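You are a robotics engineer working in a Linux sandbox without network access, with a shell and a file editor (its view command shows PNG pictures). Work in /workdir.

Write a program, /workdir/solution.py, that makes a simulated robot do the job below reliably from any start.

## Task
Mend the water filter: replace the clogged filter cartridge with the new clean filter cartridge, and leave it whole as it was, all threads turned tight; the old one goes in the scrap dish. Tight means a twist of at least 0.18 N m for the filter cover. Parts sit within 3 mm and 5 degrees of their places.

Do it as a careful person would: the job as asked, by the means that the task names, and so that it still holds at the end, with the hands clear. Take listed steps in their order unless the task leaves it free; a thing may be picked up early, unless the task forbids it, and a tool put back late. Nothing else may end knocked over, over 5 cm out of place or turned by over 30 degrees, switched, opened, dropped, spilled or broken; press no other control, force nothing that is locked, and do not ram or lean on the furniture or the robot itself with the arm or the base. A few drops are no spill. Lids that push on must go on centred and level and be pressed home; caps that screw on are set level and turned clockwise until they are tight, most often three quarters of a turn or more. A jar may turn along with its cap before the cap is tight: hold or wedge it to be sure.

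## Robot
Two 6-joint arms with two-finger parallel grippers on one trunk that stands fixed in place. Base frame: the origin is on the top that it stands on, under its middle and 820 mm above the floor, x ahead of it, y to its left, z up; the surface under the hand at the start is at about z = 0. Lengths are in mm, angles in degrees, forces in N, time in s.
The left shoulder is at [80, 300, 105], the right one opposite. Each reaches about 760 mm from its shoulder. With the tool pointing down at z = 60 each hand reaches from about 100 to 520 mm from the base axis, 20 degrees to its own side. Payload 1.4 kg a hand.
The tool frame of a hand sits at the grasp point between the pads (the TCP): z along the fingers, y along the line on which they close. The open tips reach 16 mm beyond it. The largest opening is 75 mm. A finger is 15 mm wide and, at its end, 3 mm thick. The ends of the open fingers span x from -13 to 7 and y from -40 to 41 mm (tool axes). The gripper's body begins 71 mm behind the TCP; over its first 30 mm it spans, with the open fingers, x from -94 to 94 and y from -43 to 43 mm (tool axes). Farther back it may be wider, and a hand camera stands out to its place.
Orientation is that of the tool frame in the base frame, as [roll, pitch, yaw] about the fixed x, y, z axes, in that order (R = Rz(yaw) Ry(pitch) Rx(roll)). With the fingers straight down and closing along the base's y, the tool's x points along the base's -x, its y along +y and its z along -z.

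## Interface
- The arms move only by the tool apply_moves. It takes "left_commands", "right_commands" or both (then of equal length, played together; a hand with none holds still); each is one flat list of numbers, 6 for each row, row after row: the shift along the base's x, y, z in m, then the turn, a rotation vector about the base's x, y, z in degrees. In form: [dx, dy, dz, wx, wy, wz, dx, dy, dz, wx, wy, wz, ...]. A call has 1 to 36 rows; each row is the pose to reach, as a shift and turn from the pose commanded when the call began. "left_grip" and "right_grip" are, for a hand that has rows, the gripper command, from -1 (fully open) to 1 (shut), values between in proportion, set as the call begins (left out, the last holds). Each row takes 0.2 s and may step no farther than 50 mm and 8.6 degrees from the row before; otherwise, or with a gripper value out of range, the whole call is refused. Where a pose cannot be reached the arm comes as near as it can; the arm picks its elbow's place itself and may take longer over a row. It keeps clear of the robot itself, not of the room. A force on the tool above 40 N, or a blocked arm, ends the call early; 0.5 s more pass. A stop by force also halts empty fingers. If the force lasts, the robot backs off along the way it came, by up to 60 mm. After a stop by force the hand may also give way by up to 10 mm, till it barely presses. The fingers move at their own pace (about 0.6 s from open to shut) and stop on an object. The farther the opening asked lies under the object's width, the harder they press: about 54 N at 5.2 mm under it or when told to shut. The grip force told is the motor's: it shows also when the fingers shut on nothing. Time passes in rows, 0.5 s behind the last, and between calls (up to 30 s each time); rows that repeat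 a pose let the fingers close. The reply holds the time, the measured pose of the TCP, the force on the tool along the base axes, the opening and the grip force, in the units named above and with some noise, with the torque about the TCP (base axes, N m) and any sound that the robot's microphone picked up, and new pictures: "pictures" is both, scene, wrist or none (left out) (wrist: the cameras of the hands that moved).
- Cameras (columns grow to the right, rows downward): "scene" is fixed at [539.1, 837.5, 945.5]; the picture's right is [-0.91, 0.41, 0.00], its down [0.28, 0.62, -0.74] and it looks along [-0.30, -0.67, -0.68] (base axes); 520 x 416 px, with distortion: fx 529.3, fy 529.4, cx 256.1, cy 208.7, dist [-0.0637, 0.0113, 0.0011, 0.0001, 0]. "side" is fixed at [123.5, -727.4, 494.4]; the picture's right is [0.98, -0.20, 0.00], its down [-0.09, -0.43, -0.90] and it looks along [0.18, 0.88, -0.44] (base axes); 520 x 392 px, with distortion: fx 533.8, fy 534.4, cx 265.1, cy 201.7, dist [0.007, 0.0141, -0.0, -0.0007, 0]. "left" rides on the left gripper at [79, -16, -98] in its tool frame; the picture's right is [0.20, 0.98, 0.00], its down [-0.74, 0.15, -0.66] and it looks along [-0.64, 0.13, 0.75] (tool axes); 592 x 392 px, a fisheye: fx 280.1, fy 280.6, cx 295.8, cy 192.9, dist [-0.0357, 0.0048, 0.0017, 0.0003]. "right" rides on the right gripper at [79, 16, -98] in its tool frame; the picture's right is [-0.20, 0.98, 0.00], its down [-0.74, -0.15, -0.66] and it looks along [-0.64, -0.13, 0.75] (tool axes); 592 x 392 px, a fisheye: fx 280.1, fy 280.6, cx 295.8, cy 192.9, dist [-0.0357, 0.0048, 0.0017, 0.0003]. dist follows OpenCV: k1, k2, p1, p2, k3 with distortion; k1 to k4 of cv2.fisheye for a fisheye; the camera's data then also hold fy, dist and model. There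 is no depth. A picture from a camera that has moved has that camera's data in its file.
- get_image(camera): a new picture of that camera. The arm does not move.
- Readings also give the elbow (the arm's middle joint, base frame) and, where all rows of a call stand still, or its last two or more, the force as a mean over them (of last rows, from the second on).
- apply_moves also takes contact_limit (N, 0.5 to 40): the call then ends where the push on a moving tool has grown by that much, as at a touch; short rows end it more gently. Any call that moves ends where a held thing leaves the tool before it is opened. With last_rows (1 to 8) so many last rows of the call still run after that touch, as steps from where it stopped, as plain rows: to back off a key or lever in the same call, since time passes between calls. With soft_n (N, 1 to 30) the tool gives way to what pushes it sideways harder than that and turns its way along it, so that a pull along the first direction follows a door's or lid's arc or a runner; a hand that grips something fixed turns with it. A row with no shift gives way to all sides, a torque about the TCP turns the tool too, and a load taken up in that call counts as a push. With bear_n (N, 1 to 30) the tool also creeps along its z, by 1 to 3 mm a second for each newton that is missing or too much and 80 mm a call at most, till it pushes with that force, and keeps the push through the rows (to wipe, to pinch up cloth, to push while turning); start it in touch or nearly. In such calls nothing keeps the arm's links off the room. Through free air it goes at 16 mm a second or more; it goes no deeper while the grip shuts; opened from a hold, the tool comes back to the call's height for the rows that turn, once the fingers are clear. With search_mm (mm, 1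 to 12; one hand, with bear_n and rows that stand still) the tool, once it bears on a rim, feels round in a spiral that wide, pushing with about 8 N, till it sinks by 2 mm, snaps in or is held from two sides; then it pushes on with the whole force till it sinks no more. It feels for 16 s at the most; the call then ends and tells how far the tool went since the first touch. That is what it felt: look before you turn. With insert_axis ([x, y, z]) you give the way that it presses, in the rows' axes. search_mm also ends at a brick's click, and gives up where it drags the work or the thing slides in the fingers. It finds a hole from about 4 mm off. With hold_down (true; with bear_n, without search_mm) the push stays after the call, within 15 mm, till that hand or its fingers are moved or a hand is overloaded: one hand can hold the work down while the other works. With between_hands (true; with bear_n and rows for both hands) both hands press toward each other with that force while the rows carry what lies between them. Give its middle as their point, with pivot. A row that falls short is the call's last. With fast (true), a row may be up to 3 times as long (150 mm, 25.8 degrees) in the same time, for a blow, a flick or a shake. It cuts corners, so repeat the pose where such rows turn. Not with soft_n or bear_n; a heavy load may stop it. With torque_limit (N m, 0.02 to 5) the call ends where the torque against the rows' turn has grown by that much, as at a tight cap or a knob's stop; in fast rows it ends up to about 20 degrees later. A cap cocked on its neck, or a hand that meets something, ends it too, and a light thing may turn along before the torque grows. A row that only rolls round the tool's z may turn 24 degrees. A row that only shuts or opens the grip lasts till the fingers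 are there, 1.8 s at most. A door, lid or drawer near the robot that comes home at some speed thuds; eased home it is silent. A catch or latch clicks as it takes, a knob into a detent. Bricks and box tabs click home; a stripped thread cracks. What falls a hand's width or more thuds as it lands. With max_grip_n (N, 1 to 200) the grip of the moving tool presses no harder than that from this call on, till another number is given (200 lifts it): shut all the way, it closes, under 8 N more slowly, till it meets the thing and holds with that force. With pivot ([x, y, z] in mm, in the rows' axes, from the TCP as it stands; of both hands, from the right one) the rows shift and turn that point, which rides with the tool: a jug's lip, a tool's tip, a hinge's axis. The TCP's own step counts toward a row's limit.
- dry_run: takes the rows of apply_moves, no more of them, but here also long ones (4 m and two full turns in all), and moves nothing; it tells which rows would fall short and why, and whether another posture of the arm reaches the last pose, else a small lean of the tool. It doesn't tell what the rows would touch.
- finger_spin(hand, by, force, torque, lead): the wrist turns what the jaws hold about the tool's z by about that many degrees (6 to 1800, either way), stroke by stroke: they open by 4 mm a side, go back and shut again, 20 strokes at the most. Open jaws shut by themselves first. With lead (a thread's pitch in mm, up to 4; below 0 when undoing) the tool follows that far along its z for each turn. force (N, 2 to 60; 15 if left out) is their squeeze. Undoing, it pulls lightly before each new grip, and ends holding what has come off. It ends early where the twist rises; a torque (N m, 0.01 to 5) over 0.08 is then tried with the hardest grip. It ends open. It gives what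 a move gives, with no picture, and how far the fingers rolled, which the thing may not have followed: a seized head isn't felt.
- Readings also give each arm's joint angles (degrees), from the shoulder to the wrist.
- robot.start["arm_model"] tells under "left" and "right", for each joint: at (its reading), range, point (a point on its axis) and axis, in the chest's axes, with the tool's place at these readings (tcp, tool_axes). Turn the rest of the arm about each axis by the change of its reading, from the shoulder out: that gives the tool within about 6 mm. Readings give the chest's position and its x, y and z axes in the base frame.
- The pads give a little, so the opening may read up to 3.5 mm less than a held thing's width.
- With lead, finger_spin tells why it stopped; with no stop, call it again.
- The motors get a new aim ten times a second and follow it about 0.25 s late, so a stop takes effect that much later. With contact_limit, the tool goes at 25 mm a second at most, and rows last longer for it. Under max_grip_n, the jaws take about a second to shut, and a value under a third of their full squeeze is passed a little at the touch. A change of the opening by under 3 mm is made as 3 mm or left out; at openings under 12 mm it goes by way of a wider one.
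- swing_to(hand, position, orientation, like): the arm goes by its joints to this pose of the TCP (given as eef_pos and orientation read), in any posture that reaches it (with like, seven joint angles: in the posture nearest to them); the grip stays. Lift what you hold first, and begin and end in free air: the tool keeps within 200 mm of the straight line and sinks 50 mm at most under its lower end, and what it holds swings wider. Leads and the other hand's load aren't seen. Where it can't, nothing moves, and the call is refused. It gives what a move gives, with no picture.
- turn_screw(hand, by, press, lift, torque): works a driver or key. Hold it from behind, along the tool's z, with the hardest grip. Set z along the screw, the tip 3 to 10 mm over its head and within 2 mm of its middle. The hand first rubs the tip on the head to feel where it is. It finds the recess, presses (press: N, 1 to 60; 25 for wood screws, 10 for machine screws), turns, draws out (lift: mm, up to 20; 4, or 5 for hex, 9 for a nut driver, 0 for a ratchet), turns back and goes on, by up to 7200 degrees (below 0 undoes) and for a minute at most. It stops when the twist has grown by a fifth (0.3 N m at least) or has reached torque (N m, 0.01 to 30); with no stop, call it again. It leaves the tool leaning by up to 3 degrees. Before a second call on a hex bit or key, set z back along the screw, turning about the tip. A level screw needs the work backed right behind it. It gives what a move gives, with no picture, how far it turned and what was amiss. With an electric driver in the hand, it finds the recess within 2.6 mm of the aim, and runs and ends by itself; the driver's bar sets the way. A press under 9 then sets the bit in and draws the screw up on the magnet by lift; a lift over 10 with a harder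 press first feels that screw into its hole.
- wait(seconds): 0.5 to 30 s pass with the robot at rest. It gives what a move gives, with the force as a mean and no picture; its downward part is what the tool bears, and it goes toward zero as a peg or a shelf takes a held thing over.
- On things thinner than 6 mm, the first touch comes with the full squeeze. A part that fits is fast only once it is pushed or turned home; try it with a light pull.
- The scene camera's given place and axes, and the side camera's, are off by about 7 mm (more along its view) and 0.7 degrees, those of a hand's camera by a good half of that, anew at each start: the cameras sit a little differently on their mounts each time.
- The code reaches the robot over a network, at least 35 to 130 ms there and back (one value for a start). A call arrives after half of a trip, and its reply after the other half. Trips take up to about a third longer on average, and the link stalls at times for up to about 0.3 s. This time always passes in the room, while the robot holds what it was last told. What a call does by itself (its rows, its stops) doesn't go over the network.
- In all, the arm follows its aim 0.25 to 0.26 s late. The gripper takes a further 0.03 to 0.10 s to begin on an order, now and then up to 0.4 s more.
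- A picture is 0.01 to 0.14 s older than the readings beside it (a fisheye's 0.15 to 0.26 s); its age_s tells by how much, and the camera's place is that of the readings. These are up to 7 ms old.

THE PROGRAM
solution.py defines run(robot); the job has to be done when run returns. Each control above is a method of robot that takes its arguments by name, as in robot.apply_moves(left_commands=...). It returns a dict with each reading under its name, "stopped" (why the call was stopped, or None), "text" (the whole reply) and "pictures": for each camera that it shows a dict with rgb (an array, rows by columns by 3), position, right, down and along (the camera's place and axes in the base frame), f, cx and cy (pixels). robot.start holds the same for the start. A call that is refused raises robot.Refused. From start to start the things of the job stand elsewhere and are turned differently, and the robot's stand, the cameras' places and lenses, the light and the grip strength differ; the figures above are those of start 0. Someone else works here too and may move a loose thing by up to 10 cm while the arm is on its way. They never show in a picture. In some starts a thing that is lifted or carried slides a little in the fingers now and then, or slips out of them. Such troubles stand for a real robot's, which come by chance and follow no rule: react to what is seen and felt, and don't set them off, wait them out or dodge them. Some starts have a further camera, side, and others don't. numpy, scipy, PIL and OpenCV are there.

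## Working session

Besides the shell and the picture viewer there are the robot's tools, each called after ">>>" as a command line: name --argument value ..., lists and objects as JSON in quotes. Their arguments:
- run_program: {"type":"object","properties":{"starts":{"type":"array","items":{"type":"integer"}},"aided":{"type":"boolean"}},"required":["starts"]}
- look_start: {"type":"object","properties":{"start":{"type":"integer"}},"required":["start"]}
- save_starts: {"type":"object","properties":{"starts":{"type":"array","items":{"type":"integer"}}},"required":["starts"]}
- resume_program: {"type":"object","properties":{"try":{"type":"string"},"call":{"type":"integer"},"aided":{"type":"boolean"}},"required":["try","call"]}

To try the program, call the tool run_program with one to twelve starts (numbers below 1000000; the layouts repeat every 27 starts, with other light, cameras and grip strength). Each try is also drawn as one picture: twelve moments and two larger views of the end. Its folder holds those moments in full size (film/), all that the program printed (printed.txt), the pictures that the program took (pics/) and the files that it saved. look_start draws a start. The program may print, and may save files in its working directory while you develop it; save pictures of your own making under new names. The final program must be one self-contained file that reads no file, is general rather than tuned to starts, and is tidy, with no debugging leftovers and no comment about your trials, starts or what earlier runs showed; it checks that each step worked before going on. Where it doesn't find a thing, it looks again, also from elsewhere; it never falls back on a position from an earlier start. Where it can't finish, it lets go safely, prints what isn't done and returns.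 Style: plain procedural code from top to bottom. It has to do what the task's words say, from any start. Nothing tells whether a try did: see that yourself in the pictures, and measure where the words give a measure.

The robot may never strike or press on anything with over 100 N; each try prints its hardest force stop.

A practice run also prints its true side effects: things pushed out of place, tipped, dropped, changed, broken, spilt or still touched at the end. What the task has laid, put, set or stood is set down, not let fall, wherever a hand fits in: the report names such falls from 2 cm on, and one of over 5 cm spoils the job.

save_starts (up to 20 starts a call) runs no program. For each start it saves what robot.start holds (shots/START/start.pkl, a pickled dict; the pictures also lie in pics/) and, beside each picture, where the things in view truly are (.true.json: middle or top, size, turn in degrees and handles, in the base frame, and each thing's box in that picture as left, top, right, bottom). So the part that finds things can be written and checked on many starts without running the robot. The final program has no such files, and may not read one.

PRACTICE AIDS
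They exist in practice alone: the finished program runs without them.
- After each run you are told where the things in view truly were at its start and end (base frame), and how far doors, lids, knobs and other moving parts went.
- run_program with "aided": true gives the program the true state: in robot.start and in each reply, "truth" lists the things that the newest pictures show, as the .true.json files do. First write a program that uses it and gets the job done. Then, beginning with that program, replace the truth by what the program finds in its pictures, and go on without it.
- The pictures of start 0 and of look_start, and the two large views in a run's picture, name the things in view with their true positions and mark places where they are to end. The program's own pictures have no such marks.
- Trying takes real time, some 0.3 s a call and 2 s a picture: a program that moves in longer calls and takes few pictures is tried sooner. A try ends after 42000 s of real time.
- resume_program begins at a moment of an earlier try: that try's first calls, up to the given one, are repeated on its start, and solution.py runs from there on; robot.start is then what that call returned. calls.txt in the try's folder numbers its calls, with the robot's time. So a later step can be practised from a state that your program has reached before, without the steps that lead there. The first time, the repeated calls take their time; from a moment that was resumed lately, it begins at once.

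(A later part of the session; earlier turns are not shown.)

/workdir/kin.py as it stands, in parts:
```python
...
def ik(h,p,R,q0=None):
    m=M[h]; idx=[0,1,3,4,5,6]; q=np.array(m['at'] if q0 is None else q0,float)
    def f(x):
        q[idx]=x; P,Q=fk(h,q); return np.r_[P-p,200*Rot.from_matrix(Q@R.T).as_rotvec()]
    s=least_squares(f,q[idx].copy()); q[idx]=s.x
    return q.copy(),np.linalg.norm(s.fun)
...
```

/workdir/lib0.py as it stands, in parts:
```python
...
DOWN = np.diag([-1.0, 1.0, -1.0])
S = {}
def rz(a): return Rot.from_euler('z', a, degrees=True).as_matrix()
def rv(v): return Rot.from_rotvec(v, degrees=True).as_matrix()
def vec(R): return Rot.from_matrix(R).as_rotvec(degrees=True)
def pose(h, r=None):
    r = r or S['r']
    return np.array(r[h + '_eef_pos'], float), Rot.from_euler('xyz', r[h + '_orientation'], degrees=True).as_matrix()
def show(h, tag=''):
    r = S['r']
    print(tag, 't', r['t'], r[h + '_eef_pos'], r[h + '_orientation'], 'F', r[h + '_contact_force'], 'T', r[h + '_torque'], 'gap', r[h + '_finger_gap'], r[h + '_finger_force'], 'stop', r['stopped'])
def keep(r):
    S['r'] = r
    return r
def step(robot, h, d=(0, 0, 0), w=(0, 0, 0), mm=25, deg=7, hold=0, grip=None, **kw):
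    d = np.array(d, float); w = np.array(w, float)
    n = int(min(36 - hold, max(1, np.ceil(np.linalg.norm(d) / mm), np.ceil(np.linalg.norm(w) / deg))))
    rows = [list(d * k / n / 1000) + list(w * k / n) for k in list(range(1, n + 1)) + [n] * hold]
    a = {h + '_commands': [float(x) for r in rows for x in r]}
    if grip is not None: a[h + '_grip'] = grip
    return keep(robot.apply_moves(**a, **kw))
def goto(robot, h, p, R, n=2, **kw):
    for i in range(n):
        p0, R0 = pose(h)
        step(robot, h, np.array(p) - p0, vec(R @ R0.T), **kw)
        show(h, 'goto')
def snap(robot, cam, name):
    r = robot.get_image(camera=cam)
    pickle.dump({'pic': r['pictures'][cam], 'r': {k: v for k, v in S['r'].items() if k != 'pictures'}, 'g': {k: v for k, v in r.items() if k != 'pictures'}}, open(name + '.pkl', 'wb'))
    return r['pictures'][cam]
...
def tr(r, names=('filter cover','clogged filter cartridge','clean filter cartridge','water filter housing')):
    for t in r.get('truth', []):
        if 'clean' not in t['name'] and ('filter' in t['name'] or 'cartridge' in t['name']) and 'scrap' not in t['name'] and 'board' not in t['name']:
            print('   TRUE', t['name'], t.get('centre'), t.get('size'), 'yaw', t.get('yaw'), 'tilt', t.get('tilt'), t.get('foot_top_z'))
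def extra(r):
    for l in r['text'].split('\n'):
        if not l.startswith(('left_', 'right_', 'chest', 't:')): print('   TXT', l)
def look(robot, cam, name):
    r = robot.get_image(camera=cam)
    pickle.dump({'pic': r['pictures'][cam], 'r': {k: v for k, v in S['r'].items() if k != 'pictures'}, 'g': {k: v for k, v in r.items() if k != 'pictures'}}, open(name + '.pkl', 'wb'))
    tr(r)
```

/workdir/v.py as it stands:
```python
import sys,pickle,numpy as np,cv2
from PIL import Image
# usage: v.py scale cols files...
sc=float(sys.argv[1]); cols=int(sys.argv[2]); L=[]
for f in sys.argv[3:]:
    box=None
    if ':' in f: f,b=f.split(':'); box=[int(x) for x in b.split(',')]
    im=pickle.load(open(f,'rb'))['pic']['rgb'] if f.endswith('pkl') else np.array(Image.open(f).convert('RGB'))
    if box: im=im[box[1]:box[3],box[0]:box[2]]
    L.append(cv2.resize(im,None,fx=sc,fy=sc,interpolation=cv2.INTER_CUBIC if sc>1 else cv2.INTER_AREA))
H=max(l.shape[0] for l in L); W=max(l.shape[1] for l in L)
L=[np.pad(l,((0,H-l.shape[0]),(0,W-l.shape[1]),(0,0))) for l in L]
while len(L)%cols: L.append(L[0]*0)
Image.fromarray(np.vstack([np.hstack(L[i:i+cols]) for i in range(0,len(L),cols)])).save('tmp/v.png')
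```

>>> resume_program --try "004_start0" --call 15 --aided true

```text
start 0: the program ran to its end; ended at 115 s after 50 calls; force stops 0; side effects: filter cover is still touched; picture: runs/006_start0/film.png
truly, at the start (base frame, mm): clean filter cartridge middle [344.0, -200.0, 50.0], turned -95.0 degrees; filter cover middle [303.0, -89.0, 88.0], turned -95.0 degrees; filter scrap top [284.0, 186.0, 16.0], turned -95.0 degrees; hair dryer switch middle [391.0, 376.0, 48.0], turned to -0.0 degrees (shut 0.0, open 50.0); hair dryer middle [371.0, 344.0, 36.0], turned -95.0 degrees; roller heater switch middle [482.0, 244.0, 28.0], turned to -0.0 degrees (shut 0.0, open 50.0); curling wand cord middle [517.0, -347.0, 49.0]; roller heater lid middle [558.0, 313.0, 102.0], turned to -0.0 degrees (shut 0.0, open 95.0); hot roller middle [404.0, 432.0, 30.0], turned 85.0 degrees; toothbrush charger middle [531.0, -302.0, 17.0], turned -95.0 degrees; rechargeable cell middle [351.0, -418.0, 8.0], turned -75.0 degrees; nail lamp button middle [537.0, -177.0, 109.0], slid to -0.0 (shut 0.0, open 3.0); scrap dish middle [284.0, 186.0, 22.0], turned -95.0 degrees; roller heater middle [559.0, 313.0, 35.0], turned -95.0 degrees; sprung minus contact middle [474.0, -438.0, 24.0], slid to -0.0 (shut 0.0, open 4.0); battery charger middle [487.0, -439.0, 14.0], turned -95.0 degrees
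truly, at the end (base frame, mm): clean filter cartridge middle [344.0, -201.0, 50.0], turned -95.0 degrees; filter cover middle [303.0, -89.0, 98.0], turned 21.0 degrees; filter scrap top [284.0, 186.0, 16.0], turned -95.0 degrees; water filter housing middle [304.0, -89.0, 38.0], turned -94.0 degrees; hair dryer switch middle [391.0, 376.0, 48.0], turned to -0.0 degrees (shut 0.0, open 50.0); hair dryer middle [371.0, 344.0, 36.0], turned -95.0 degrees; roller heater switch middle [482.0, 244.0, 28.0], turned to -0.0 degrees (shut 0.0, open 50.0); water filter work board middle [305.0, -16.0, 15.0], turned -95.0 degrees; roller heater lid middle [558.0, 313.0, 102.0], turned to -0.0 degrees (shut 0.0, open 95.0); hot roller middle [404.0, 432.0, 30.0], turned 85.0 degrees; scrap dish middle [284.0, 186.0, 22.0], turned -95.0 degrees; roller heater middle [559.0, 313.0, 35.0], turned -95.0 degrees; wax heat dial middle [442.0, 97.0, 40.0], turned to 0.0 degrees (shut 0.0, open 140.0); nail lamp button middle [537.0, -177.0, 109.0], slid to -0.0 (shut 0.0, open 3.0); wax warmer middle [530.0, 90.0, 38.0], turned -95.0 degrees; cleaner start button middle [485.0, 515.0, 25.0], slid to -0.0 (shut 0.0, open 3.0)
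truly, parts that move: hair dryer switch turns from 0 (shut) to 50 (open) degrees: -0 at the start, -0 to -0 on the way, -0 at the end; roller heater switch turns from 0 (shut) to 50 (open) degrees: -0 at the start, -0 to -0 on the way, -0 at the end; roller heater lid turns from 0 (shut) to 95 (open) degrees: -0 at the start, -0 to -0 on the way, -0 at the end; nail lamp button slides from 0 (shut) to 3 (open) mm: -0 at the start, -0 to -0 on the way, -0 at the end; sprung minus contact slides from 0 (shut) to 4 (open) mm: -0 at the start, -0 to -0 on the way, -0 at the end; wax heat dial turns from 0 (shut) to 140 (open) degrees: 0 at the start, 0 to 0 on the way, 0 at the end; cleaner start button slides from 0 (shut) to 3 (open) mm: -0 at the start, -0 to -0 on the way, -0 at the end
[2.9, 2.1, 1.5] T [0.0, 0.03, 0.03] gap 60.3 0.0 stop None
goto t 76.5 [301.8, -89.0, 132.6] [-179.3, 0.4, 113.8] F [2.6, 1.6, 1.9] T [0.02, 0.06, 0.05] gap 60.3 0.1 stop None
shut t 78.0 [304.1, -87.8, 133.2] [-179.9, 0.2, 113.1] F [2.0, 2.8, 0.9] T [-0.06, 0.1, 0.02] gap 36.1 53.1 stop None
turn t 81.0 [300.7, -93.9, 135.3] [179.3, -0.1, -160.7] F [-4.7, -2.5, -0.9] T [-0.01, -0.02, -0.05] gap 36.1 53.9 stop None
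turn t 84.0 [307.8, -93.7, 137.1] [179.3, -0.4, -70.9] F [1.8, 2.3, 2.8] T [-0.06, -0.16, -0.07] gap 36.1 53.9 stop None
   TRUE filter cover [306.0, -89.0, 96.0] [64.0, 64.0, 78.0] yaw 45.0 tilt 2 [56.0, 136.0]
   TRUE water filter housing [304.0, -89.0, 39.0] [54.0, 58.0, 52.0] yaw -92.0 tilt 2 [12.0, 66.0]
goto t 90.8 [296.3, -81.8, 132.2] [-179.2, 0.2, 119.6] F [2.2, 1.6, 1.0] T [0.01, 0.01, 0.03] gap 60.0 0.1 stop None
goto t 91.6 [302.2, -88.8, 134.0] [-179.6, 0.3, 113.8] F [2.2, 1.5, 0.5] T [0.05, 0.05, 0.04] gap 60.0 0.0 stop None
shut t 93.3 [304.1, -88.0, 134.4] [-180.0, 0.3, 113.2] F [3.1, 1.6, 1.0] T [-0.05, 0.1, 0.04] gap 35.9 54.1 stop None
turn t 96.3 [301.0, -94.4, 136.7] [179.1, -0.1, -160.6] F [-3.6, -2.6, -0.2] T [-0.07, -0.03, -0.02] gap 35.9 53.8 stop None
turn t 99.3 [308.5, -92.6, 138.4] [179.0, 0.0, -70.8] F [1.7, 3.0, 4.0] T [0.04, -0.16, -0.09] gap 35.9 53.7 stop None
   TRUE filter cover [306.0, -89.0, 97.0] [64.0, 64.0, 78.0] yaw -139.0 tilt 2 [57.0, 138.0]
   TRUE water filter housing [304.0, -89.0, 39.0] [54.0, 58.0, 52.0] yaw -92.0 tilt 2 [12.0, 66.0]
goto t 106.1 [296.5, -82.6, 134.0] [-178.8, 0.1, 119.7] F [1.4, 2.7, 1.0] T [0.01, 0.02, 0.05] gap 59.8 0.0 stop None
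goto t 106.8 [303.2, -88.8, 135.7] [-179.5, 0.1, 113.6] F [3.6, 2.0, 0.9] T [-0.01, 0.08, 0.06] gap 59.8 0.1 stop None
shut t 108.4 [305.2, -88.1, 135.0] [-179.9, 0.2, 112.6] F [2.2, 1.6, 0.8] T [-0.02, -0.01, 0.01] gap 31.7 53.7 stop None
turn t 111.4 [302.0, -92.5, 136.9] [178.6, 0.5, -160.5] F [-3.6, -3.1, 0.9] T [0.01, -0.03, -0.08] gap 31.7 53.1 stop None
turn t 114.3 [306.2, -93.5, 138.5] [178.2, 0.1, -70.8] F [2.6, 1.6, 3.1] T [-0.01, -0.03, -0.04] gap 31.7 53.6 stop None
   TRUE filter cover [303.0, -89.0, 98.0] [64.0, 64.0, 78.0] yaw 20.0 tilt 3 [57.0, 139.0]
   TRUE water filter housing [304.0, -89.0, 38.0] [54.0, 58.0, 52.0] yaw -94.0 tilt 0 [12.0, 64.0]
   TRUE filter cover [303.0, -89.0, 98.0] [64.0, 64.0, 78.0] yaw 20.0 tilt 3 [57.0, 139.0]
   TRUE water filter housing [304.0, -89.0, 38.0] [54.0, 58.0, 52.0] yaw -94.0 tilt 0 [12.0, 64.0]
```

```bash
cd /workdir; grep -E "shut|TRUE" runs/006_start0/printed.txt | cut -c1-150 | head -14;  R=runs/006_start0; python3 v.py 3.5 3 $R/s0.pkl:250,200,380,340 $R/s4.pkl:250,200,380,340 $R/s6.pkl:250,200,380,340; grep -c . $R/calls.txt; tail -3 $R/calls.txt
```

```text
shut t 17.4 [304.5, -87.4, 126.6] [179.5, 0.3, 113.2] F [1.7, 1.8, 1.1] T [-0.07, 0.1, 0.03] gap 31.7 54.2 stop None
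   TRUE filter cover [306.0, -89.0, 90.0] [64.0, 64.0, 78.0] yaw 81.0 tilt 2 [50.0, 131.0]
   TRUE water filter housing [304.0, -89.0, 39.0] [54.0, 58.0, 52.0] yaw -92.0 tilt 2 [12.0, 66.0]
shut t 32.3 [305.4, -88.1, 128.7] [179.6, 0.2, 112.8] F [2.0, 2.8, 0.7] T [-0.08, 0.1, 0.05] gap 31.7 53.8 stop None
   TRUE filter cover [306.0, -89.0, 92.0] [64.0, 64.0, 78.0] yaw -98.0 tilt 2 [52.0, 132.0]
   TRUE water filter housing [304.0, -89.0, 39.0] [54.0, 58.0, 52.0] yaw -93.0 tilt 2 [12.0, 66.0]
shut t 47.5 [304.6, -87.6, 129.9] [179.8, 0.3, 113.0] F [2.3, 1.5, 0.0] T [0.0, 0.08, 0.02] gap 31.7 54.4 stop None
   TRUE filter cover [305.0, -90.0, 93.0] [64.0, 64.0, 78.0] yaw 82.0 tilt 2 [53.0, 133.0]
   TRUE water filter housing [304.0, -89.0, 39.0] [54.0, 58.0, 52.0] yaw -94.0 tilt 2 [12.0, 66.0]
shut t 63.0 [304.3, -88.9, 130.6] [179.9, 0.6, 113.0] F [3.0, 1.3, 1.5] T [-0.05, 0.1, 0.06] gap 36.1 54.2 stop None
   TRUE filter cover [305.0, -89.0, 94.0] [64.0, 64.0, 78.0] yaw -129.0 tilt 1 [54.0, 134.0]
   TRUE water filter housing [304.0, -89.0, 39.0] [54.0, 58.0, 52.0] yaw -92.0 tilt 1 [12.0, 65.0]
shut t 78.0 [304.1, -87.8, 133.2] [-179.9, 0.2, 113.1] F [2.0, 2.8, 0.9] T [-0.06, 0.1, 0.02] gap 36.1 53.1 stop None
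   TRUE filter cover [306.0, -89.0, 96.0] [64.0, 64.0, 78.0] yaw 45.0 tilt 2 [56.0, 136.0]
65
63 114.3 s apply_moves
64 114.4 s get_image
65 114.5 s get_image
```

View /workdir/tmp/v.png

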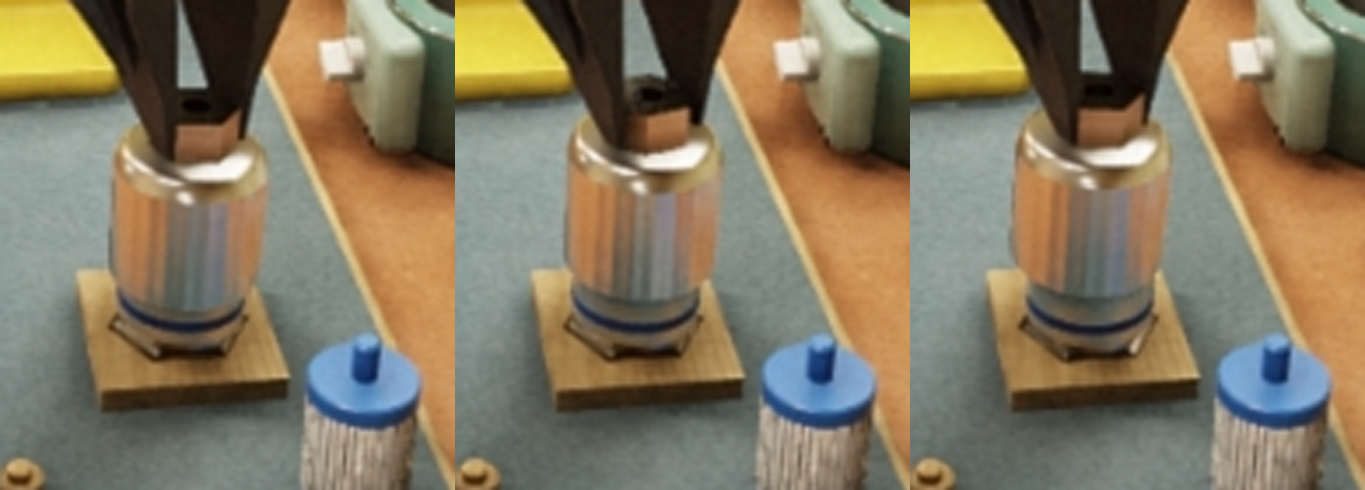

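```bash
cd /workdir; cat > e1.py <<'E'
def run(robot):
    keep(robot.start)
    h='right'
    step(robot,h,(0,0,15),mm=5); show(h,'lift'); look(robot,'side','s0')
    step(robot,h,(0,0,18),mm=5); show(h,'lift'); extra(S['r']); look(robot,'side','s1')
    print(S['r']['right_joint angles'])
    p,R=pose(h); u=np.array([p[0]-60,p[1]+300,0]); u/=np.linalg.norm(u); ax=np.cross(u,[0,0,1])
    step(robot,h,(0,0,20),ax*8,mm=5,pivot=[0,0,-70]); show(h,'lift'); extra(S['r']); look(robot,'side','s2')
    step(robot,h,(0,0,20),ax*4,mm=5,pivot=[0,0,-70]); show(h,'lift'); extra(S['r']); look(robot,'side','s3')
    look(robot,h,'b')
E
cat lib0.py e1.py > solution.py
```

```text
(no output)
```

>>> resume_program --try "006_start0" --call 63 --aided true

```text
start 0: the program ran to its end; ended at 120 s after 9 calls; force stops 0; side effects: filter cover is still touched; picture: runs/007_start0/film.png
truly, at the start (base frame, mm): clean filter cartridge middle [344.0, -200.0, 50.0], turned -95.0 degrees; filter cover middle [303.0, -89.0, 88.0], turned -95.0 degrees; filter scrap top [284.0, 186.0, 16.0], turned -95.0 degrees; hair dryer switch middle [391.0, 376.0, 48.0], turned to -0.0 degrees (shut 0.0, open 50.0); hair dryer middle [371.0, 344.0, 36.0], turned -95.0 degrees; roller heater switch middle [482.0, 244.0, 28.0], turned to -0.0 degrees (shut 0.0, open 50.0); curling wand cord middle [517.0, -347.0, 49.0]; roller heater lid middle [558.0, 313.0, 102.0], turned to -0.0 degrees (shut 0.0, open 95.0); hot roller middle [404.0, 432.0, 30.0], turned 85.0 degrees; toothbrush charger middle [531.0, -302.0, 17.0], turned -95.0 degrees; rechargeable cell middle [351.0, -418.0, 8.0], turned -75.0 degrees; nail lamp button middle [537.0, -177.0, 109.0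], slid to -0.0 (shut 0.0, open 3.0); scrap dish middle [284.0, 186.0, 22.0], turned -95.0 degrees; roller heater middle [559.0, 313.0, 35.0], turned -95.0 degrees; sprung minus contact middle [474.0, -438.0, 24.0], slid to -0.0 (shut 0.0, open 4.0); battery charger middle [487.0, -439.0, 14.0], turned -95.0 degrees
truly, at the end (base frame, mm): clean filter cartridge middle [344.0, -201.0, 50.0], turned -95.0 degrees; mesh strainer middle [303.0, -89.0, 95.0], turned -90.0 degrees; filter gasket middle [303.0, -89.0, 102.0], turned -90.0 degrees; filter cover middle [295.0, -90.0, 159.0], turned 22.0 degrees; clogged filter cartridge middle [303.0, -89.0, 68.0], turned -91.0 degrees; filter scrap top [284.0, 186.0, 16.0], turned -95.0 degrees; hair dryer switch middle [391.0, 376.0, 48.0], turned to -0.0 degrees (shut 0.0, open 50.0); hair dryer middle [371.0, 344.0, 36.0], turned -95.0 degrees; roller heater switch middle [482.0, 244.0, 28.0], turned to -0.0 degrees (shut 0.0, open 50.0); roller heater lid middle [558.0, 313.0, 102.0], turned to -0.0 degrees (shut 0.0, open 95.0); hot roller middle [404.0, 432.0, 30.0], turned 85.0 degrees; water filter housing middle [303.0, -89.0, 38.0], turned -92.0 degrees; scrap dish middle [284.0, 186.0, 22.0], turned -95.0 degrees; roller heater middle [559.0, 313.0, 35.0], turned -95.0 degrees; water filter work board middle [305.0, -16.0, 15.0], turned -95.0 degrees; wax heat dial middle [442.0, 97.0, 40.0], turned to 0.0 degrees (shut 0.0, open 140.0)
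truly, parts that move: hair dryer switch turns from 0 (shut) to 50 (open) degrees: -0 at the start, -0 to -0 on the way, -0 at the end; roller heater switch turns from 0 (shut) to 50 (open) degrees: -0 at the start, -0 to -0 on the way, -0 at the end; roller heater lid turns from 0 (shut) to 95 (open) degrees: -0 at the start, -0 to -0 on the way, -0 at the end; nail lamp button slides from 0 (shut) to 3 (open) mm: -0 at the start, -0 to -0 on the way, -0 at the end; sprung minus contact slides from 0 (shut) to 4 (open) mm: -0 at the start, -0 to -0 on the way, -0 at the end; wax heat dial turns from 0 (shut) to 140 (open) degrees: 0 at the start, 0 to 0 on the way, 0 at the end; cleaner start button slides from 0 (shut) to 3 (open) mm: -0 at the start, -0 to -0 on the way, -0 at the end
lift t 115.5 [307.3, -93.3, 145.3] [178.4, 0.2, -68.9] F [-1.4, -1.3, -2.4] T [0.04, -0.04, -0.06] gap 31.7 53.7 stop None
   TRUE filter cover [305.0, -87.0, 105.0] [64.0, 64.0, 78.0] yaw 21.0 tilt 2 [64.0, 145.0]
   TRUE water filter housing [303.0, -89.0, 38.0] [54.0, 58.0, 52.0] yaw -92.0 tilt 0 [12.0, 64.0]
lift t 117.0 [306.9, -93.8, 159.6] [178.7, 0.3, -68.9] F [-1.2, -3.2, -3.2] T [0.05, -0.06, -0.04] gap 31.7 53.7 stop None
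   TXT right hand out of reach, approached as far as the arm can: row 4 (row 4: joint 4 at its end (1 is at the shoulder); short by 6.0 mm and 0.0 degrees)
   TXT right joints allow a turn about the tool's z of: [10.0, -50.0]
   TRUE filter cover [304.0, -88.0, 119.0] [64.0, 64.0, 78.0] yaw 21.0 tilt 2 [78.0, 160.0]
   TRUE clogged filter cartridge [303.0, -89.0, 68.0] [42.0, 42.0, 76.0] yaw -91.0 tilt 0 [30.0, 106.0]
   TRUE water filter housing [303.0, -89.0, 38.0] [54.0, 58.0, 52.0] yaw -92.0 tilt 0 [12.0, 64.0]
[46.5, 16.3, 0.0, 78.0, 86.8, 89.2, -64.6]
lift t 118.4 [297.5, -99.2, 181.1] [-175.3, 3.1, -68.2] F [2.8, 2.6, 0.5] T [0.0, 0.07, 0.04] gap 31.7 53.8 stop None
   TXT right joints allow a turn about the tool's z of: [190.0, -50.0]
   TRUE filter cover [297.0, -90.0, 141.0] [64.0, 64.0, 78.0] yaw 22.0 tilt 6 [97.0, 185.0]
   TRUE clogged filter cartridge [303.0, -89.0, 68.0] [42.0, 42.0, 76.0] yaw -91.0 tilt 0 [30.0, 106.0]
   TRUE water filter housing [303.0, -89.0, 38.0] [54.0, 58.0, 52.0] yaw -92.0 tilt 0 [12.0, 64.0]
lift t 119.8 [294.4, -101.0, 198.8] [-171.5, 4.4, -67.5] F [2.9, 1.5, 0.8] T [-0.01, 0.04, 0.03] gap 31.7 53.5 stop None
   TXT right joints allow a turn about the tool's z of: [190.0, -50.0]
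   TRUE filter gasket [303.0, -89.0, 102.0] [25.0, 25.0, 5.0] yaw -90.0 tilt 0 [99.0, 104.0]
   TRUE filter cover [295.0, -90.0, 159.0] [64.0, 64.0, 78.0] yaw 22.0 tilt 10 [113.0, 206.0]
   TRUE clogged filter cartridge [303.0, -89.0, 68.0] [42.0, 42.0, 76.0] yaw -91.0 tilt 0 [30.0, 106.0]
   TRUE water filter housing [303.0, -89.0, 38.0] [54.0, 58.0, 52.0] yaw -92.0 tilt 0 [12.0, 64.0]
   TRUE filter gasket [303.0, -89.0, 102.0] [25.0, 25.0, 5.0] yaw -90.0 tilt 0 [99.0, 104.0]
   TRUE filter cover [295.0, -90.0, 159.0] [64.0, 64.0, 78.0] yaw 22.0 tilt 10 [113.0, 206.0]
   TRUE clogged filter cartridge [303.0, -89.0, 68.0] [42.0, 42.0, 76.0] yaw -91.0 tilt 0 [30.0, 106.0]
   TRUE water filter housing [303.0, -89.0, 38.0] [54.0, 58.0, 52.0] yaw -92.0 tilt 0 [12.0, 64.0]
```

```bash
cd /workdir; R=runs/007_start0; python3 v.py 4 3 $R/s1.pkl:250,190,380,340 $R/s3.pkl:250,190,380,340 $R/b.pkl:230,20,360,170; python3 -c "
import pickle
for n in ['b','s3']:
  g=pickle.load(open('$R/'+n+'.pkl','rb'))
  for t in g['g']['truth']:
    if 'mesh' in t['name'] or 'gasket' in t['name']: print(t)
"; tail -2 $R/calls.txt
```

```text
{'name': 'mesh strainer', 'centre': [303.0, -89.0, 95.0], 'size': [42.0, 42.0, 9.0], 'yaw': -90.0, 'tilt': 0, 'foot_top_z': [90.0, 99.0]}
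{'name': 'filter gasket', 'centre': [303.0, -89.0, 102.0], 'size': [25.0, 25.0, 5.0], 'yaw': -90.0, 'tilt': 0, 'foot_top_z': [99.0, 104.0]}
{'name': 'mesh strainer', 'centre': [303.0, -89.0, 95.0], 'size': [42.0, 42.0, 9.0], 'yaw': -90.0, 'tilt': 0, 'foot_top_z': [90.0, 99.0]}
{'name': 'filter gasket', 'centre': [303.0, -89.0, 102.0], 'size': [25.0, 25.0, 5.0], 'yaw': -90.0, 'tilt': 0, 'foot_top_z': [99.0, 104.0]}
71 119.9 s get_image
72 120.0 s get_image
```

View /workdir/tmp/v.png

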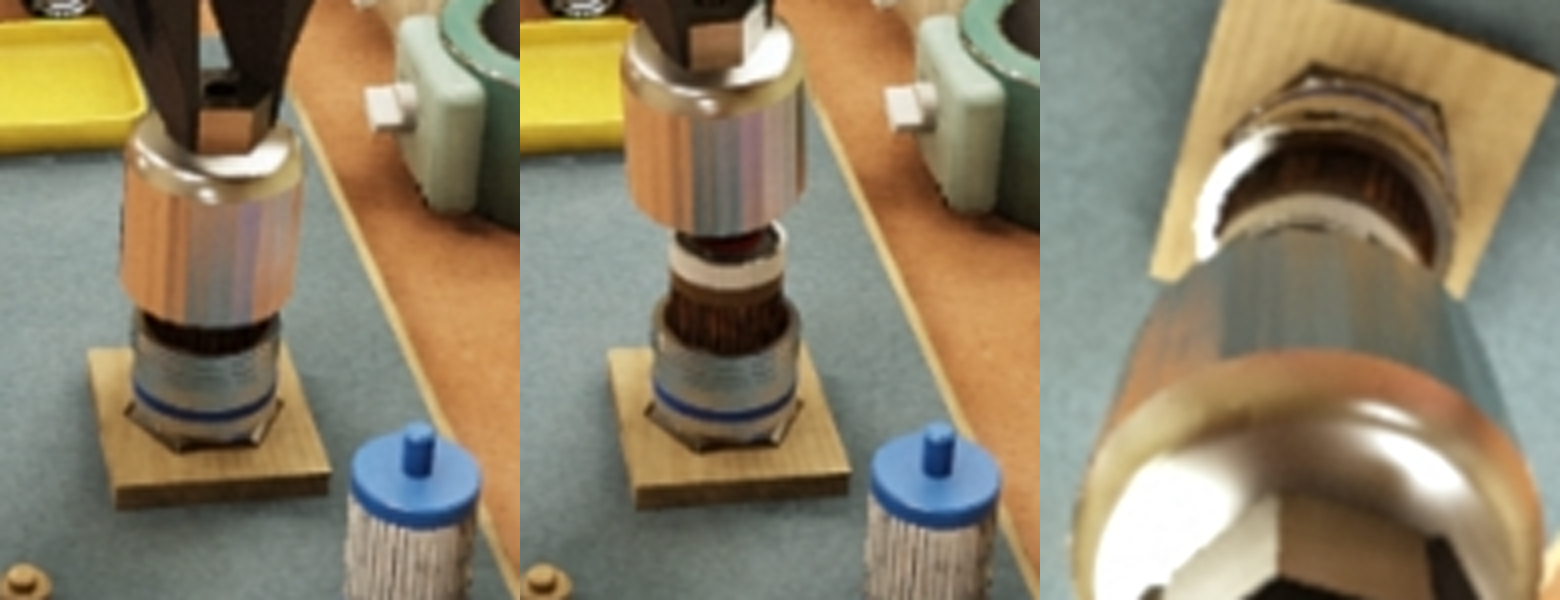

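```bash
cd /workdir; sed -i "s/('filter' in t\['name'\] or/('filter' in t['name'] or 'mesh' in t['name'] or/" lib0.py; cat > e1.py <<'E'
def run(robot):
    keep(robot.start)
    h='right'
    p,R=pose(h)
    step(robot,h,(0,0,6),mm=5)
    step(robot,h,(0,105,0),mm=10); show(h,'over'); extra(S['r'])
    goto(robot,h,(303,15,115),rz(111)@DOWN,n=1,mm=8)
    goto(robot,h,(303,15,90),rz(111)@DOWN,n=1,mm=3)
    step(robot,h,grip=-1,hold=3)
    step(robot,h,(0,0,45),mm=10)
    goto(robot,h,(303,-70,150),rz(40)@DOWN,n=1)
    goto(robot,h,(303,-89,135),rz(0)@DOWN,n=1)
    look(robot,h,'a');snap(robot,'side','s')
    goto(robot,h,(335,-89,125),rv([0,-20,0])@DOWN,n=1)
    snap(robot,h,'b')
    goto(robot,h,(335,-170,125),DOWN,n=1)
    goto(robot,h,(335,-200,115),DOWN,n=1)
    snap(robot,h,'c')
    goto(robot,h,(270,-200,115),DOWN,n=1)
    goto(robot,h,(270,-200,70),DOWN,n=1)
    snap(robot,h,'d')
E
cat lib0.py e1.py > solution.py
```

```text
(no output)
```

>>> resume_program --try "007_start0" --call 72 --aided true

```text
start 0: the program ran to its end; ended at 145 s after 18 calls; force stops 0; side effects: none; picture: runs/008_start0/film.png
truly, at the start (base frame, mm): clean filter cartridge middle [344.0, -200.0, 50.0], turned -95.0 degrees; filter cover middle [303.0, -89.0, 88.0], turned -95.0 degrees; filter scrap top [284.0, 186.0, 16.0], turned -95.0 degrees; hair dryer switch middle [391.0, 376.0, 48.0], turned to -0.0 degrees (shut 0.0, open 50.0); hair dryer middle [371.0, 344.0, 36.0], turned -95.0 degrees; roller heater switch middle [482.0, 244.0, 28.0], turned to -0.0 degrees (shut 0.0, open 50.0); curling wand cord middle [517.0, -347.0, 49.0]; roller heater lid middle [558.0, 313.0, 102.0], turned to -0.0 degrees (shut 0.0, open 95.0);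 hot roller middle [404.0, 432.0, 30.0], turned 85.0 degrees; toothbrush charger middle [531.0, -302.0, 17.0], turned -95.0 degrees; rechargeable cell middle [351.0, -418.0, 8.0], turned -75.0 degrees; nail lamp button middle [537.0, -177.0, 109.0], slid to -0.0 (shut 0.0, open 3.0); scrap dish middle [284.0, 186.0, 22.0], turned -95.0 degrees; roller heater middle [559.0, 313.0, 35.0], turned -95.0 degrees; sprung minus contact middle [474.0, -438.0, 24.0], slid to -0.0 (shut 0.0, open 4.0); battery charger middle [487.0, -439.0, 14.0], turned -95.0 degrees
truly, at the end (base frame, mm): clean filter cartridge middle [344.0, -201.0, 50.0], turned -95.0 degrees; mesh strainer middle [303.0, -89.0, 95.0], turned -90.0 degrees; filter gasket middle [303.0, -89.0, 102.0], turned -90.0 degrees; filter cover middle [301.0, 26.0, 51.0], turned 22.0 degrees; clogged filter cartridge middle [303.0, -89.0, 68.0], turned -91.0 degrees; filter scrap top [284.0, 186.0, 16.0], turned -95.0 degrees; hair dryer switch middle [391.0, 376.0, 48.0], turned to -0.0 degrees (shut 0.0, open 50.0); hair dryer middle [371.0, 344.0, 36.0], turned -95.0 degrees; water filter housing middle [303.0, -89.0, 38.0], turned -92.0 degrees; roller heater switch middle [482.0, 244.0, 28.0], turned to -0.0 degrees (shut 0.0, open 50.0); roller heater lid middle [558.0, 313.0, 102.0], turned to -0.0 degrees (shut 0.0, open 95.0); hot roller middle [404.0, 432.0, 30.0], turned 85.0 degrees; scrap dish middle [284.0, 186.0, 22.0], turned -95.0 degrees; roller heater middle [559.0, 313.0, 35.0], turned -95.0 degrees; water filter work board middle [305.0, -16.0, 15.0], turned -95.0 degrees; curling wand switch middle [246.0, -408.0, 44.0], turned to -0.0 degrees (shut 0.0, open 50.0)
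truly, parts that move: hair dryer switch turns from 0 (shut) to 50 (open) degrees: -0 at the start, -0 to -0 on the way, -0 at the end; roller heater switch turns from 0 (shut) to 50 (open) degrees: -0 at the start, -0 to -0 on the way, -0 at the end; roller heater lid turns from 0 (shut) to 95 (open) degrees: -0 at the start, -0 to -0 on the way, -0 at the end; nail lamp button slides from 0 (shut) to 3 (open) mm: -0 at the start, -0 to -0 on the way, -0 at the end; sprung minus contact slides from 0 (shut) to 4 (open) mm: -0 at the start, -0 to -0 on the way, -0 at the end; wax heat dial turns from 0 (shut) to 140 (open) degrees: 0 at the start, 0 to 0 on the way, 0 at the end; cleaner start button slides from 0 (shut) to 3 (open) mm: -0 at the start, -0 to -0 on the way, -0 at the end; curling wand switch turns from 0 (shut) to 50 (open) degrees: -0 at the start, -0 to -0 on the way, -0 at the end
over t 123.7 [293.6, -7.8, 207.0] [-170.0, 5.1, -67.0] F [-1.6, -4.4, -5.1] T [0.07, -0.03, 0.06] gap 31.7 54.0 stop None
   TXT right hand out of reach, approached as far as the arm can: row 11 (row 11: joint 4 at its end (1 is at the shoulder); short by 10.0 mm and 0.0 degrees)
   TXT right joints allow a turn about the tool's z of: [0.0, -60.0]
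goto t 126.7 [302.9, 12.5, 122.7] [-178.9, -1.1, -68.7] F [-1.0, -1.4, -2.2] T [-0.07, 0.02, 0.04] gap 31.7 53.7 stop None
goto t 129.6 [303.6, 19.7, 93.5] [-179.4, 0.4, -69.0] F [0.7, 0.1, 0.5] T [-0.06, -0.01, 0.04] gap 31.7 53.4 stop None
goto t 136.6 [305.1, -70.5, 141.9] [179.3, -1.8, -138.5] F [3.8, 3.1, 2.6] T [-0.04, 0.0, 0.02] gap 75.0 0.0 stop None
goto t 138.3 [298.2, -87.1, 137.6] [179.6, -0.5, -179.7] F [2.6, 2.2, 1.0] T [0.01, 0.04, 0.04] gap 75.0 0.1 stop None
   TRUE mesh strainer [303.0, -89.0, 95.0] [42.0, 42.0, 9.0] yaw -90.0 tilt 0 [90.0, 99.0]
   TRUE filter gasket [303.0, -89.0, 102.0] [25.0, 25.0, 5.0] yaw -90.0 tilt 0 [99.0, 104.0]
   TRUE filter cover [301.0, 26.0, 51.0] [64.0, 64.0, 78.0] yaw 22.0 tilt 0 [12.0, 90.0]
   TRUE clogged filter cartridge [303.0, -89.0, 68.0] [42.0, 42.0, 76.0] yaw -91.0 tilt 0 [30.0, 106.0]
   TRUE water filter housing [303.0, -89.0, 38.0] [54.0, 58.0, 52.0] yaw -92.0 tilt 0 [12.0, 64.0]
goto t 139.6 [330.4, -93.5, 123.4] [179.3, 18.1, 178.1] F [3.1, 3.0, 1.7] T [0.01, 0.1, 0.03] gap 75.0 0.0 stop None
goto t 141.2 [343.1, -167.7, 127.9] [-179.8, 5.4, 178.3] F [-2.6, -0.4, -1.6] T [0.02, -0.06, -0.08] gap 75.0 0.0 stop None
goto t 142.3 [339.9, -198.0, 123.1] [179.4, 0.8, -179.4] F [0.1, 0.4, 1.4] T [0.0, -0.04, -0.02] gap 75.0 0.0 stop None
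goto t 143.6 [263.9, -206.5, 109.2] [-179.4, -3.9, -178.9] F [2.0, 0.1, 1.0] T [-0.02, 0.02, 0.05] gap 75.0 0.1 stop None
goto t 144.5 [265.0, -199.0, 68.7] [179.8, -1.3, 180.0] F [2.7, 0.8, -0.2] T [-0.02, 0.07, 0.02] gap 75.0 0.1 stop None
```

```bash
cd /workdir; R=runs/008_start0; python3 v.py 3 3 $R/a.pkl:210,30,380,230 $R/b.pkl:210,30,380,230 $R/s.pkl:230,190,400,390 $R/c.pkl:210,0,380,200 $R/d.pkl:160,0,330,200 $R/d.pkl:300,0,470,200
```

```text
(no output)
```

View /workdir/tmp/v.png

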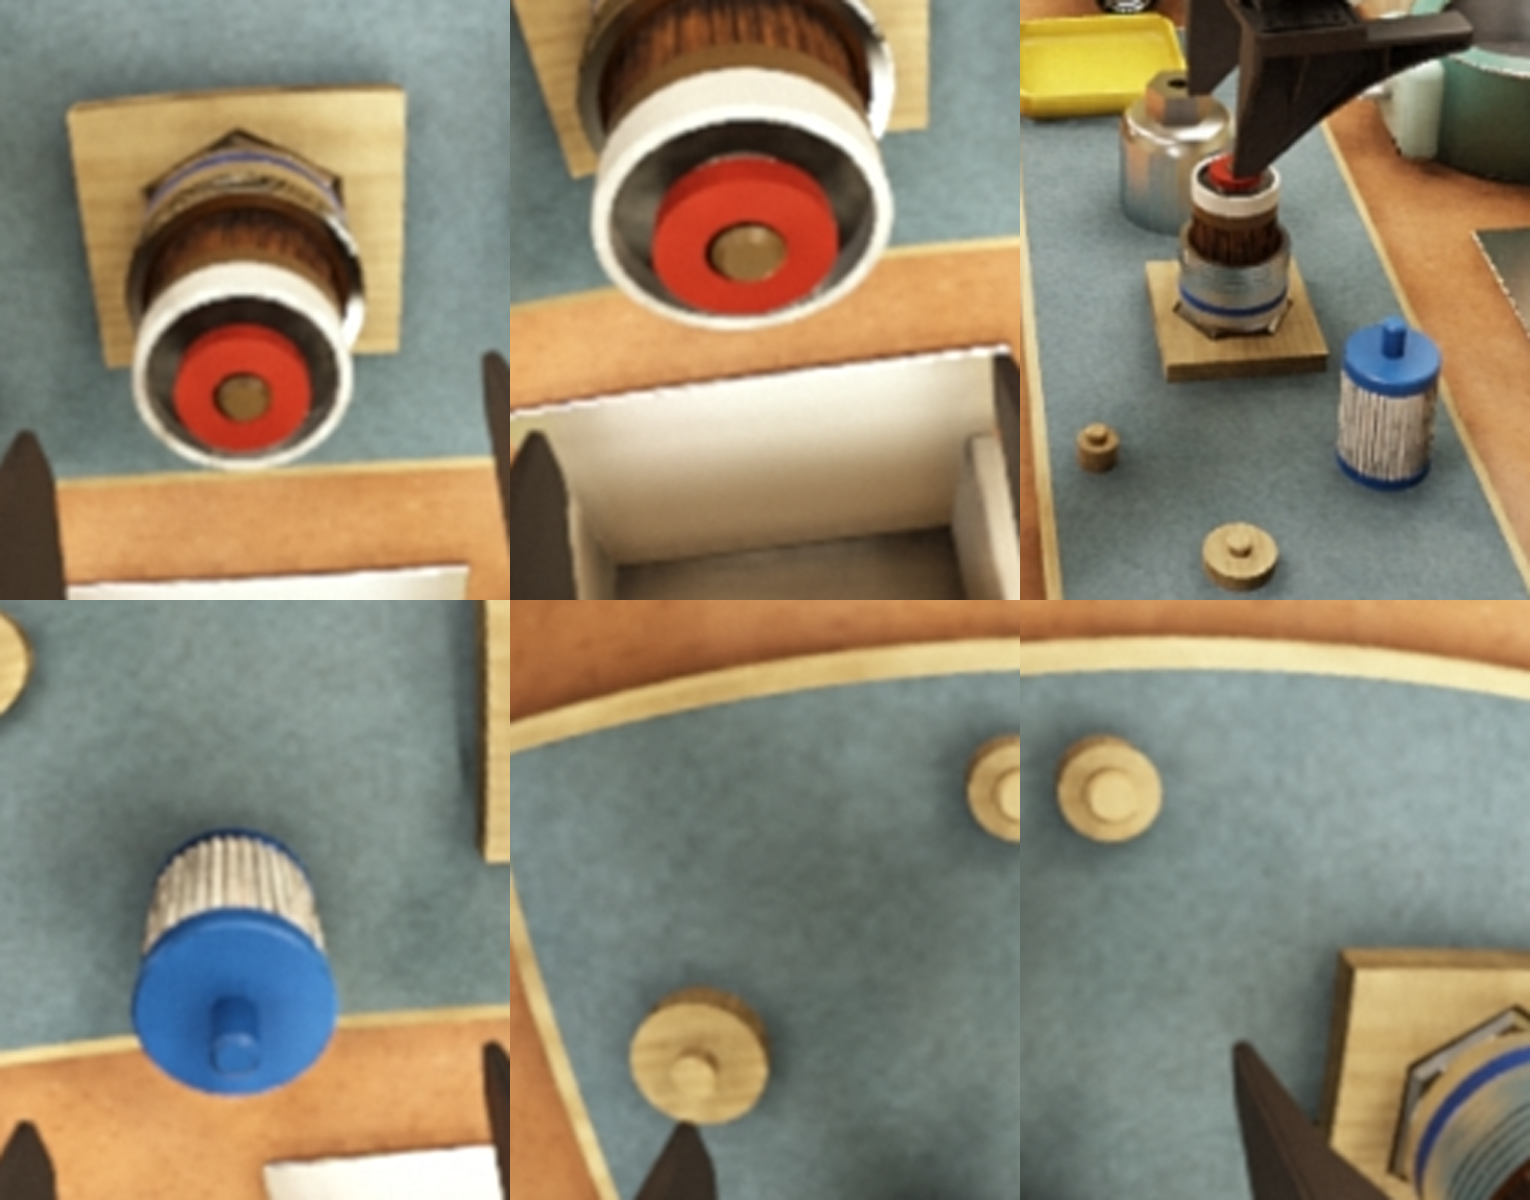

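```bash
cd /workdir; cat > e1.py <<'E'
def run(robot):
    keep(robot.start)
    h='right'
    LOG=[]
    def st(d=(0,0,0),w=(0,0,0),**k):
        step(robot,h,d,w,**k); LOG.append((np.array(d,float),np.array(w,float),{a:b for a,b in S['r'].items() if a!='pictures'}))
    st((0,0,70))
    p,R=pose(h); st(np.array([303,-89,140])-p,vec(DOWN@R.T))
    for ax in range(3):
        for s in [1]*8+[-1]*16+[1]*8:
            d=np.zeros(3); d[ax]=s*1.5; st(d)
    for ax in range(3):
        for s in [1]*4+[-1]*8+[1]*4:
            d=np.zeros(3); d[ax]=s*1.0; st(w=d)
    st(hold=10)
    pickle.dump(LOG,open('log.pkl','wb'))
    k=0
    P=[(303,-89,140,0,0),(303,-89,140,-30,0),(303,-89,140,-60,0),(303,-89,140,30,0),(303,-89,140,60,0),(303,-89,140,90,0),(303,-89,140,120,0),(303,-89,140,150,0),
       (303,-89,140,40,0),(303,-89,140,40,15),(303,-89,190,40,20),(340,-60,140,40,30),(344,-200,125,20,0),(344,-200,125,-40,0),(344,-200,125,80,0),(270,-200,125,20,0),(265,-200,60,20,0),(265,-200,60,70,0),(230,-160,125,20,0),(230,-170,60,0,0),(230,-170,130,0,0),(300,-10,130,40,10),(290,80,130,50,25),(284,150,120,55,35),(303,-89,140,0,0)]
    for x,y,z,yaw,pit in P:
        p,R=pose(h); Rt=rz(yaw)@rv([0,-pit,0])@DOWN
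        st(np.array([x,y,z])-p,vec(Rt@R.T),hold=2)
        snap(robot,h,'v%02d'%k); k+=1
    pickle.dump(LOG,open('log.pkl','wb'))
E
cat lib0.py e1.py > solution.py; tail -1 runs/008_start0/calls.txt
```

```text
90 144.6 s get_image
```

>>> resume_program --try "008_start0" --call 90 --aided true

```text
start 0: the program ran to its end; ended at 319 s after 197 calls; force stops 0; side effects: none; picture: runs/009_start0/film.png
truly, at the start (base frame, mm): clean filter cartridge middle [344.0, -200.0, 50.0], turned -95.0 degrees; filter cover middle [303.0, -89.0, 88.0], turned -95.0 degrees; filter scrap top [284.0, 186.0, 16.0], turned -95.0 degrees; hair dryer switch middle [391.0, 376.0, 48.0], turned to -0.0 degrees (shut 0.0, open 50.0); hair dryer middle [371.0, 344.0, 36.0], turned -95.0 degrees; roller heater switch middle [482.0, 244.0, 28.0], turned to -0.0 degrees (shut 0.0, open 50.0); curling wand cord middle [517.0, -347.0, 49.0]; roller heater lid middle [558.0, 313.0, 102.0], turned to -0.0 degrees (shut 0.0, open 95.0); hot roller middle [404.0, 432.0, 30.0], turned 85.0 degrees; toothbrush charger middle [531.0, -302.0, 17.0], turned -95.0 degrees; rechargeable cell middle [351.0, -418.0, 8.0], turned -75.0 degrees; nail lamp button middle [537.0, -177.0, 109.0], slid to -0.0 (shut 0.0, open 3.0); scrap dish middle [284.0, 186.0, 22.0], turned -95.0 degrees; roller heater middle [559.0, 313.0, 35.0], turned -95.0 degrees; sprung minus contact middle [474.0, -438.0, 24.0], slid to -0.0 (shut 0.0, open 4.0); battery charger middle [487.0, -439.0, 14.0], turned -95.0 degrees
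truly, at the end (base frame, mm): clean filter cartridge middle [344.0, -201.0, 50.0], turned -95.0 degrees; mesh strainer middle [303.0, -89.0, 95.0], turned -90.0 degrees; filter gasket middle [303.0, -89.0, 102.0], turned -90.0 degrees; filter cover middle [301.0, 26.0, 51.0], turned 22.0 degrees; clogged filter cartridge middle [303.0, -89.0, 68.0], turned -91.0 degrees; filter scrap top [284.0, 186.0, 16.0], turned -95.0 degrees; water filter housing middle [303.0, -89.0, 38.0], turned -92.0 degrees; hair dryer switch middle [391.0, 376.0, 48.0], turned to -0.0 degrees (shut 0.0, open 50.0); hair dryer middle [371.0, 344.0, 36.0], turned -95.0 degrees; roller heater switch middle [482.0, 244.0, 28.0], turned to -0.0 degrees (shut 0.0, open 50.0); water filter work board middle [305.0, -16.0, 15.0], turned -95.0 degrees; roller heater lid middle [558.0, 313.0, 102.0], turned to -0.0 degrees (shut 0.0, open 95.0); hot roller middle [404.0, 432.0, 30.0], turned 85.0 degrees; scrap dish middle [284.0, 186.0, 22.0], turned -95.0 degrees; roller heater middle [559.0, 313.0, 35.0], turned -95.0 degrees; wax heat dial middle [442.0, 97.0, 40.0], turned to 0.0 degrees (shut 0.0, open 140.0)
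truly, parts that move: hair dryer switch turns from 0 (shut) to 50 (open) degrees: -0 at the start, -0 to -0 on the way, -0 at the end; roller heater switch turns from 0 (shut) to 50 (open) degrees: -0 at the start, -0 to -0 on the way, -0 at the end; roller heater lid turns from 0 (shut) to 95 (open) degrees: -0 at the start, -0 to -0 on the way, -0 at the end; nail lamp button slides from 0 (shut) to 3 (open) mm: -0 at the start, -0 to -0 on the way, -0 at the end; sprung minus contact slides from 0 (shut) to 4 (open) mm: -0 at the start, -0 to -0 on the way, -0 at the end; wax heat dial turns from 0 (shut) to 140 (open) degrees: 0 at the start, 0 to 0 on the way, 0 at the end; curling wand switch turns from 0 (shut) to 50 (open) degrees: -0 at the start, -0 to -0 on the way, -0 at the end
```

```bash
cd /workdir; cat > an1.py <<'E'
import pickle,numpy as np
from kin import *
import matplotlib; matplotlib.use('Agg'); import matplotlib.pyplot as plt
L=pickle.load(open('runs/009_start0/log.pkl','rb'))
h='right'
def pose(r): return np.array(r[h+'_eef_pos']),Rot.from_euler('xyz',r[h+'_orientation'],degrees=True).as_matrix()
pc,Rc=pose(L[1][2]); Q=[];QC=[];P=[];PC=[]
for d,w,r in L[2:147]:
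    pc=pc+d; Rc=Rot.from_rotvec(w,degrees=True).as_matrix()@Rc
    q,_=ik(h,*pose(r),r[h+'_joint angles']); qc,_=ik(h,pc,Rc,q)
    Q.append(q);QC.append(qc);P.append(pose(r)[0]);PC.append(pc)
Q=np.array(Q);QC=np.array(QC);P=np.array(P);PC=np.array(PC)
f,a=plt.subplots(3,3,figsize=(16,10)); a=a.ravel()
for k,j in enumerate([0,1,3,4,5,6]): a[k].plot(QC[:,j],'.-');a[k].plot(Q[:,j],'.-');a[k].grid()
for k in range(3): a[6+k].plot(PC[:,k]);a[6+k].plot(P[:,k],'.-');a[6+k].grid()
plt.tight_layout();plt.savefig('tmp/v.png',dpi=90)
E
python3 an1.py
```

```text
Traceback (most recent call last):
  File "/workdir/an1.py", line 3, in <module>
    import matplotlib; matplotlib.use('Agg'); import matplotlib.pyplot as plt
    ^^^^^^^^^^^^^^^^^
ModuleNotFoundError: No module named 'matplotlib'
```

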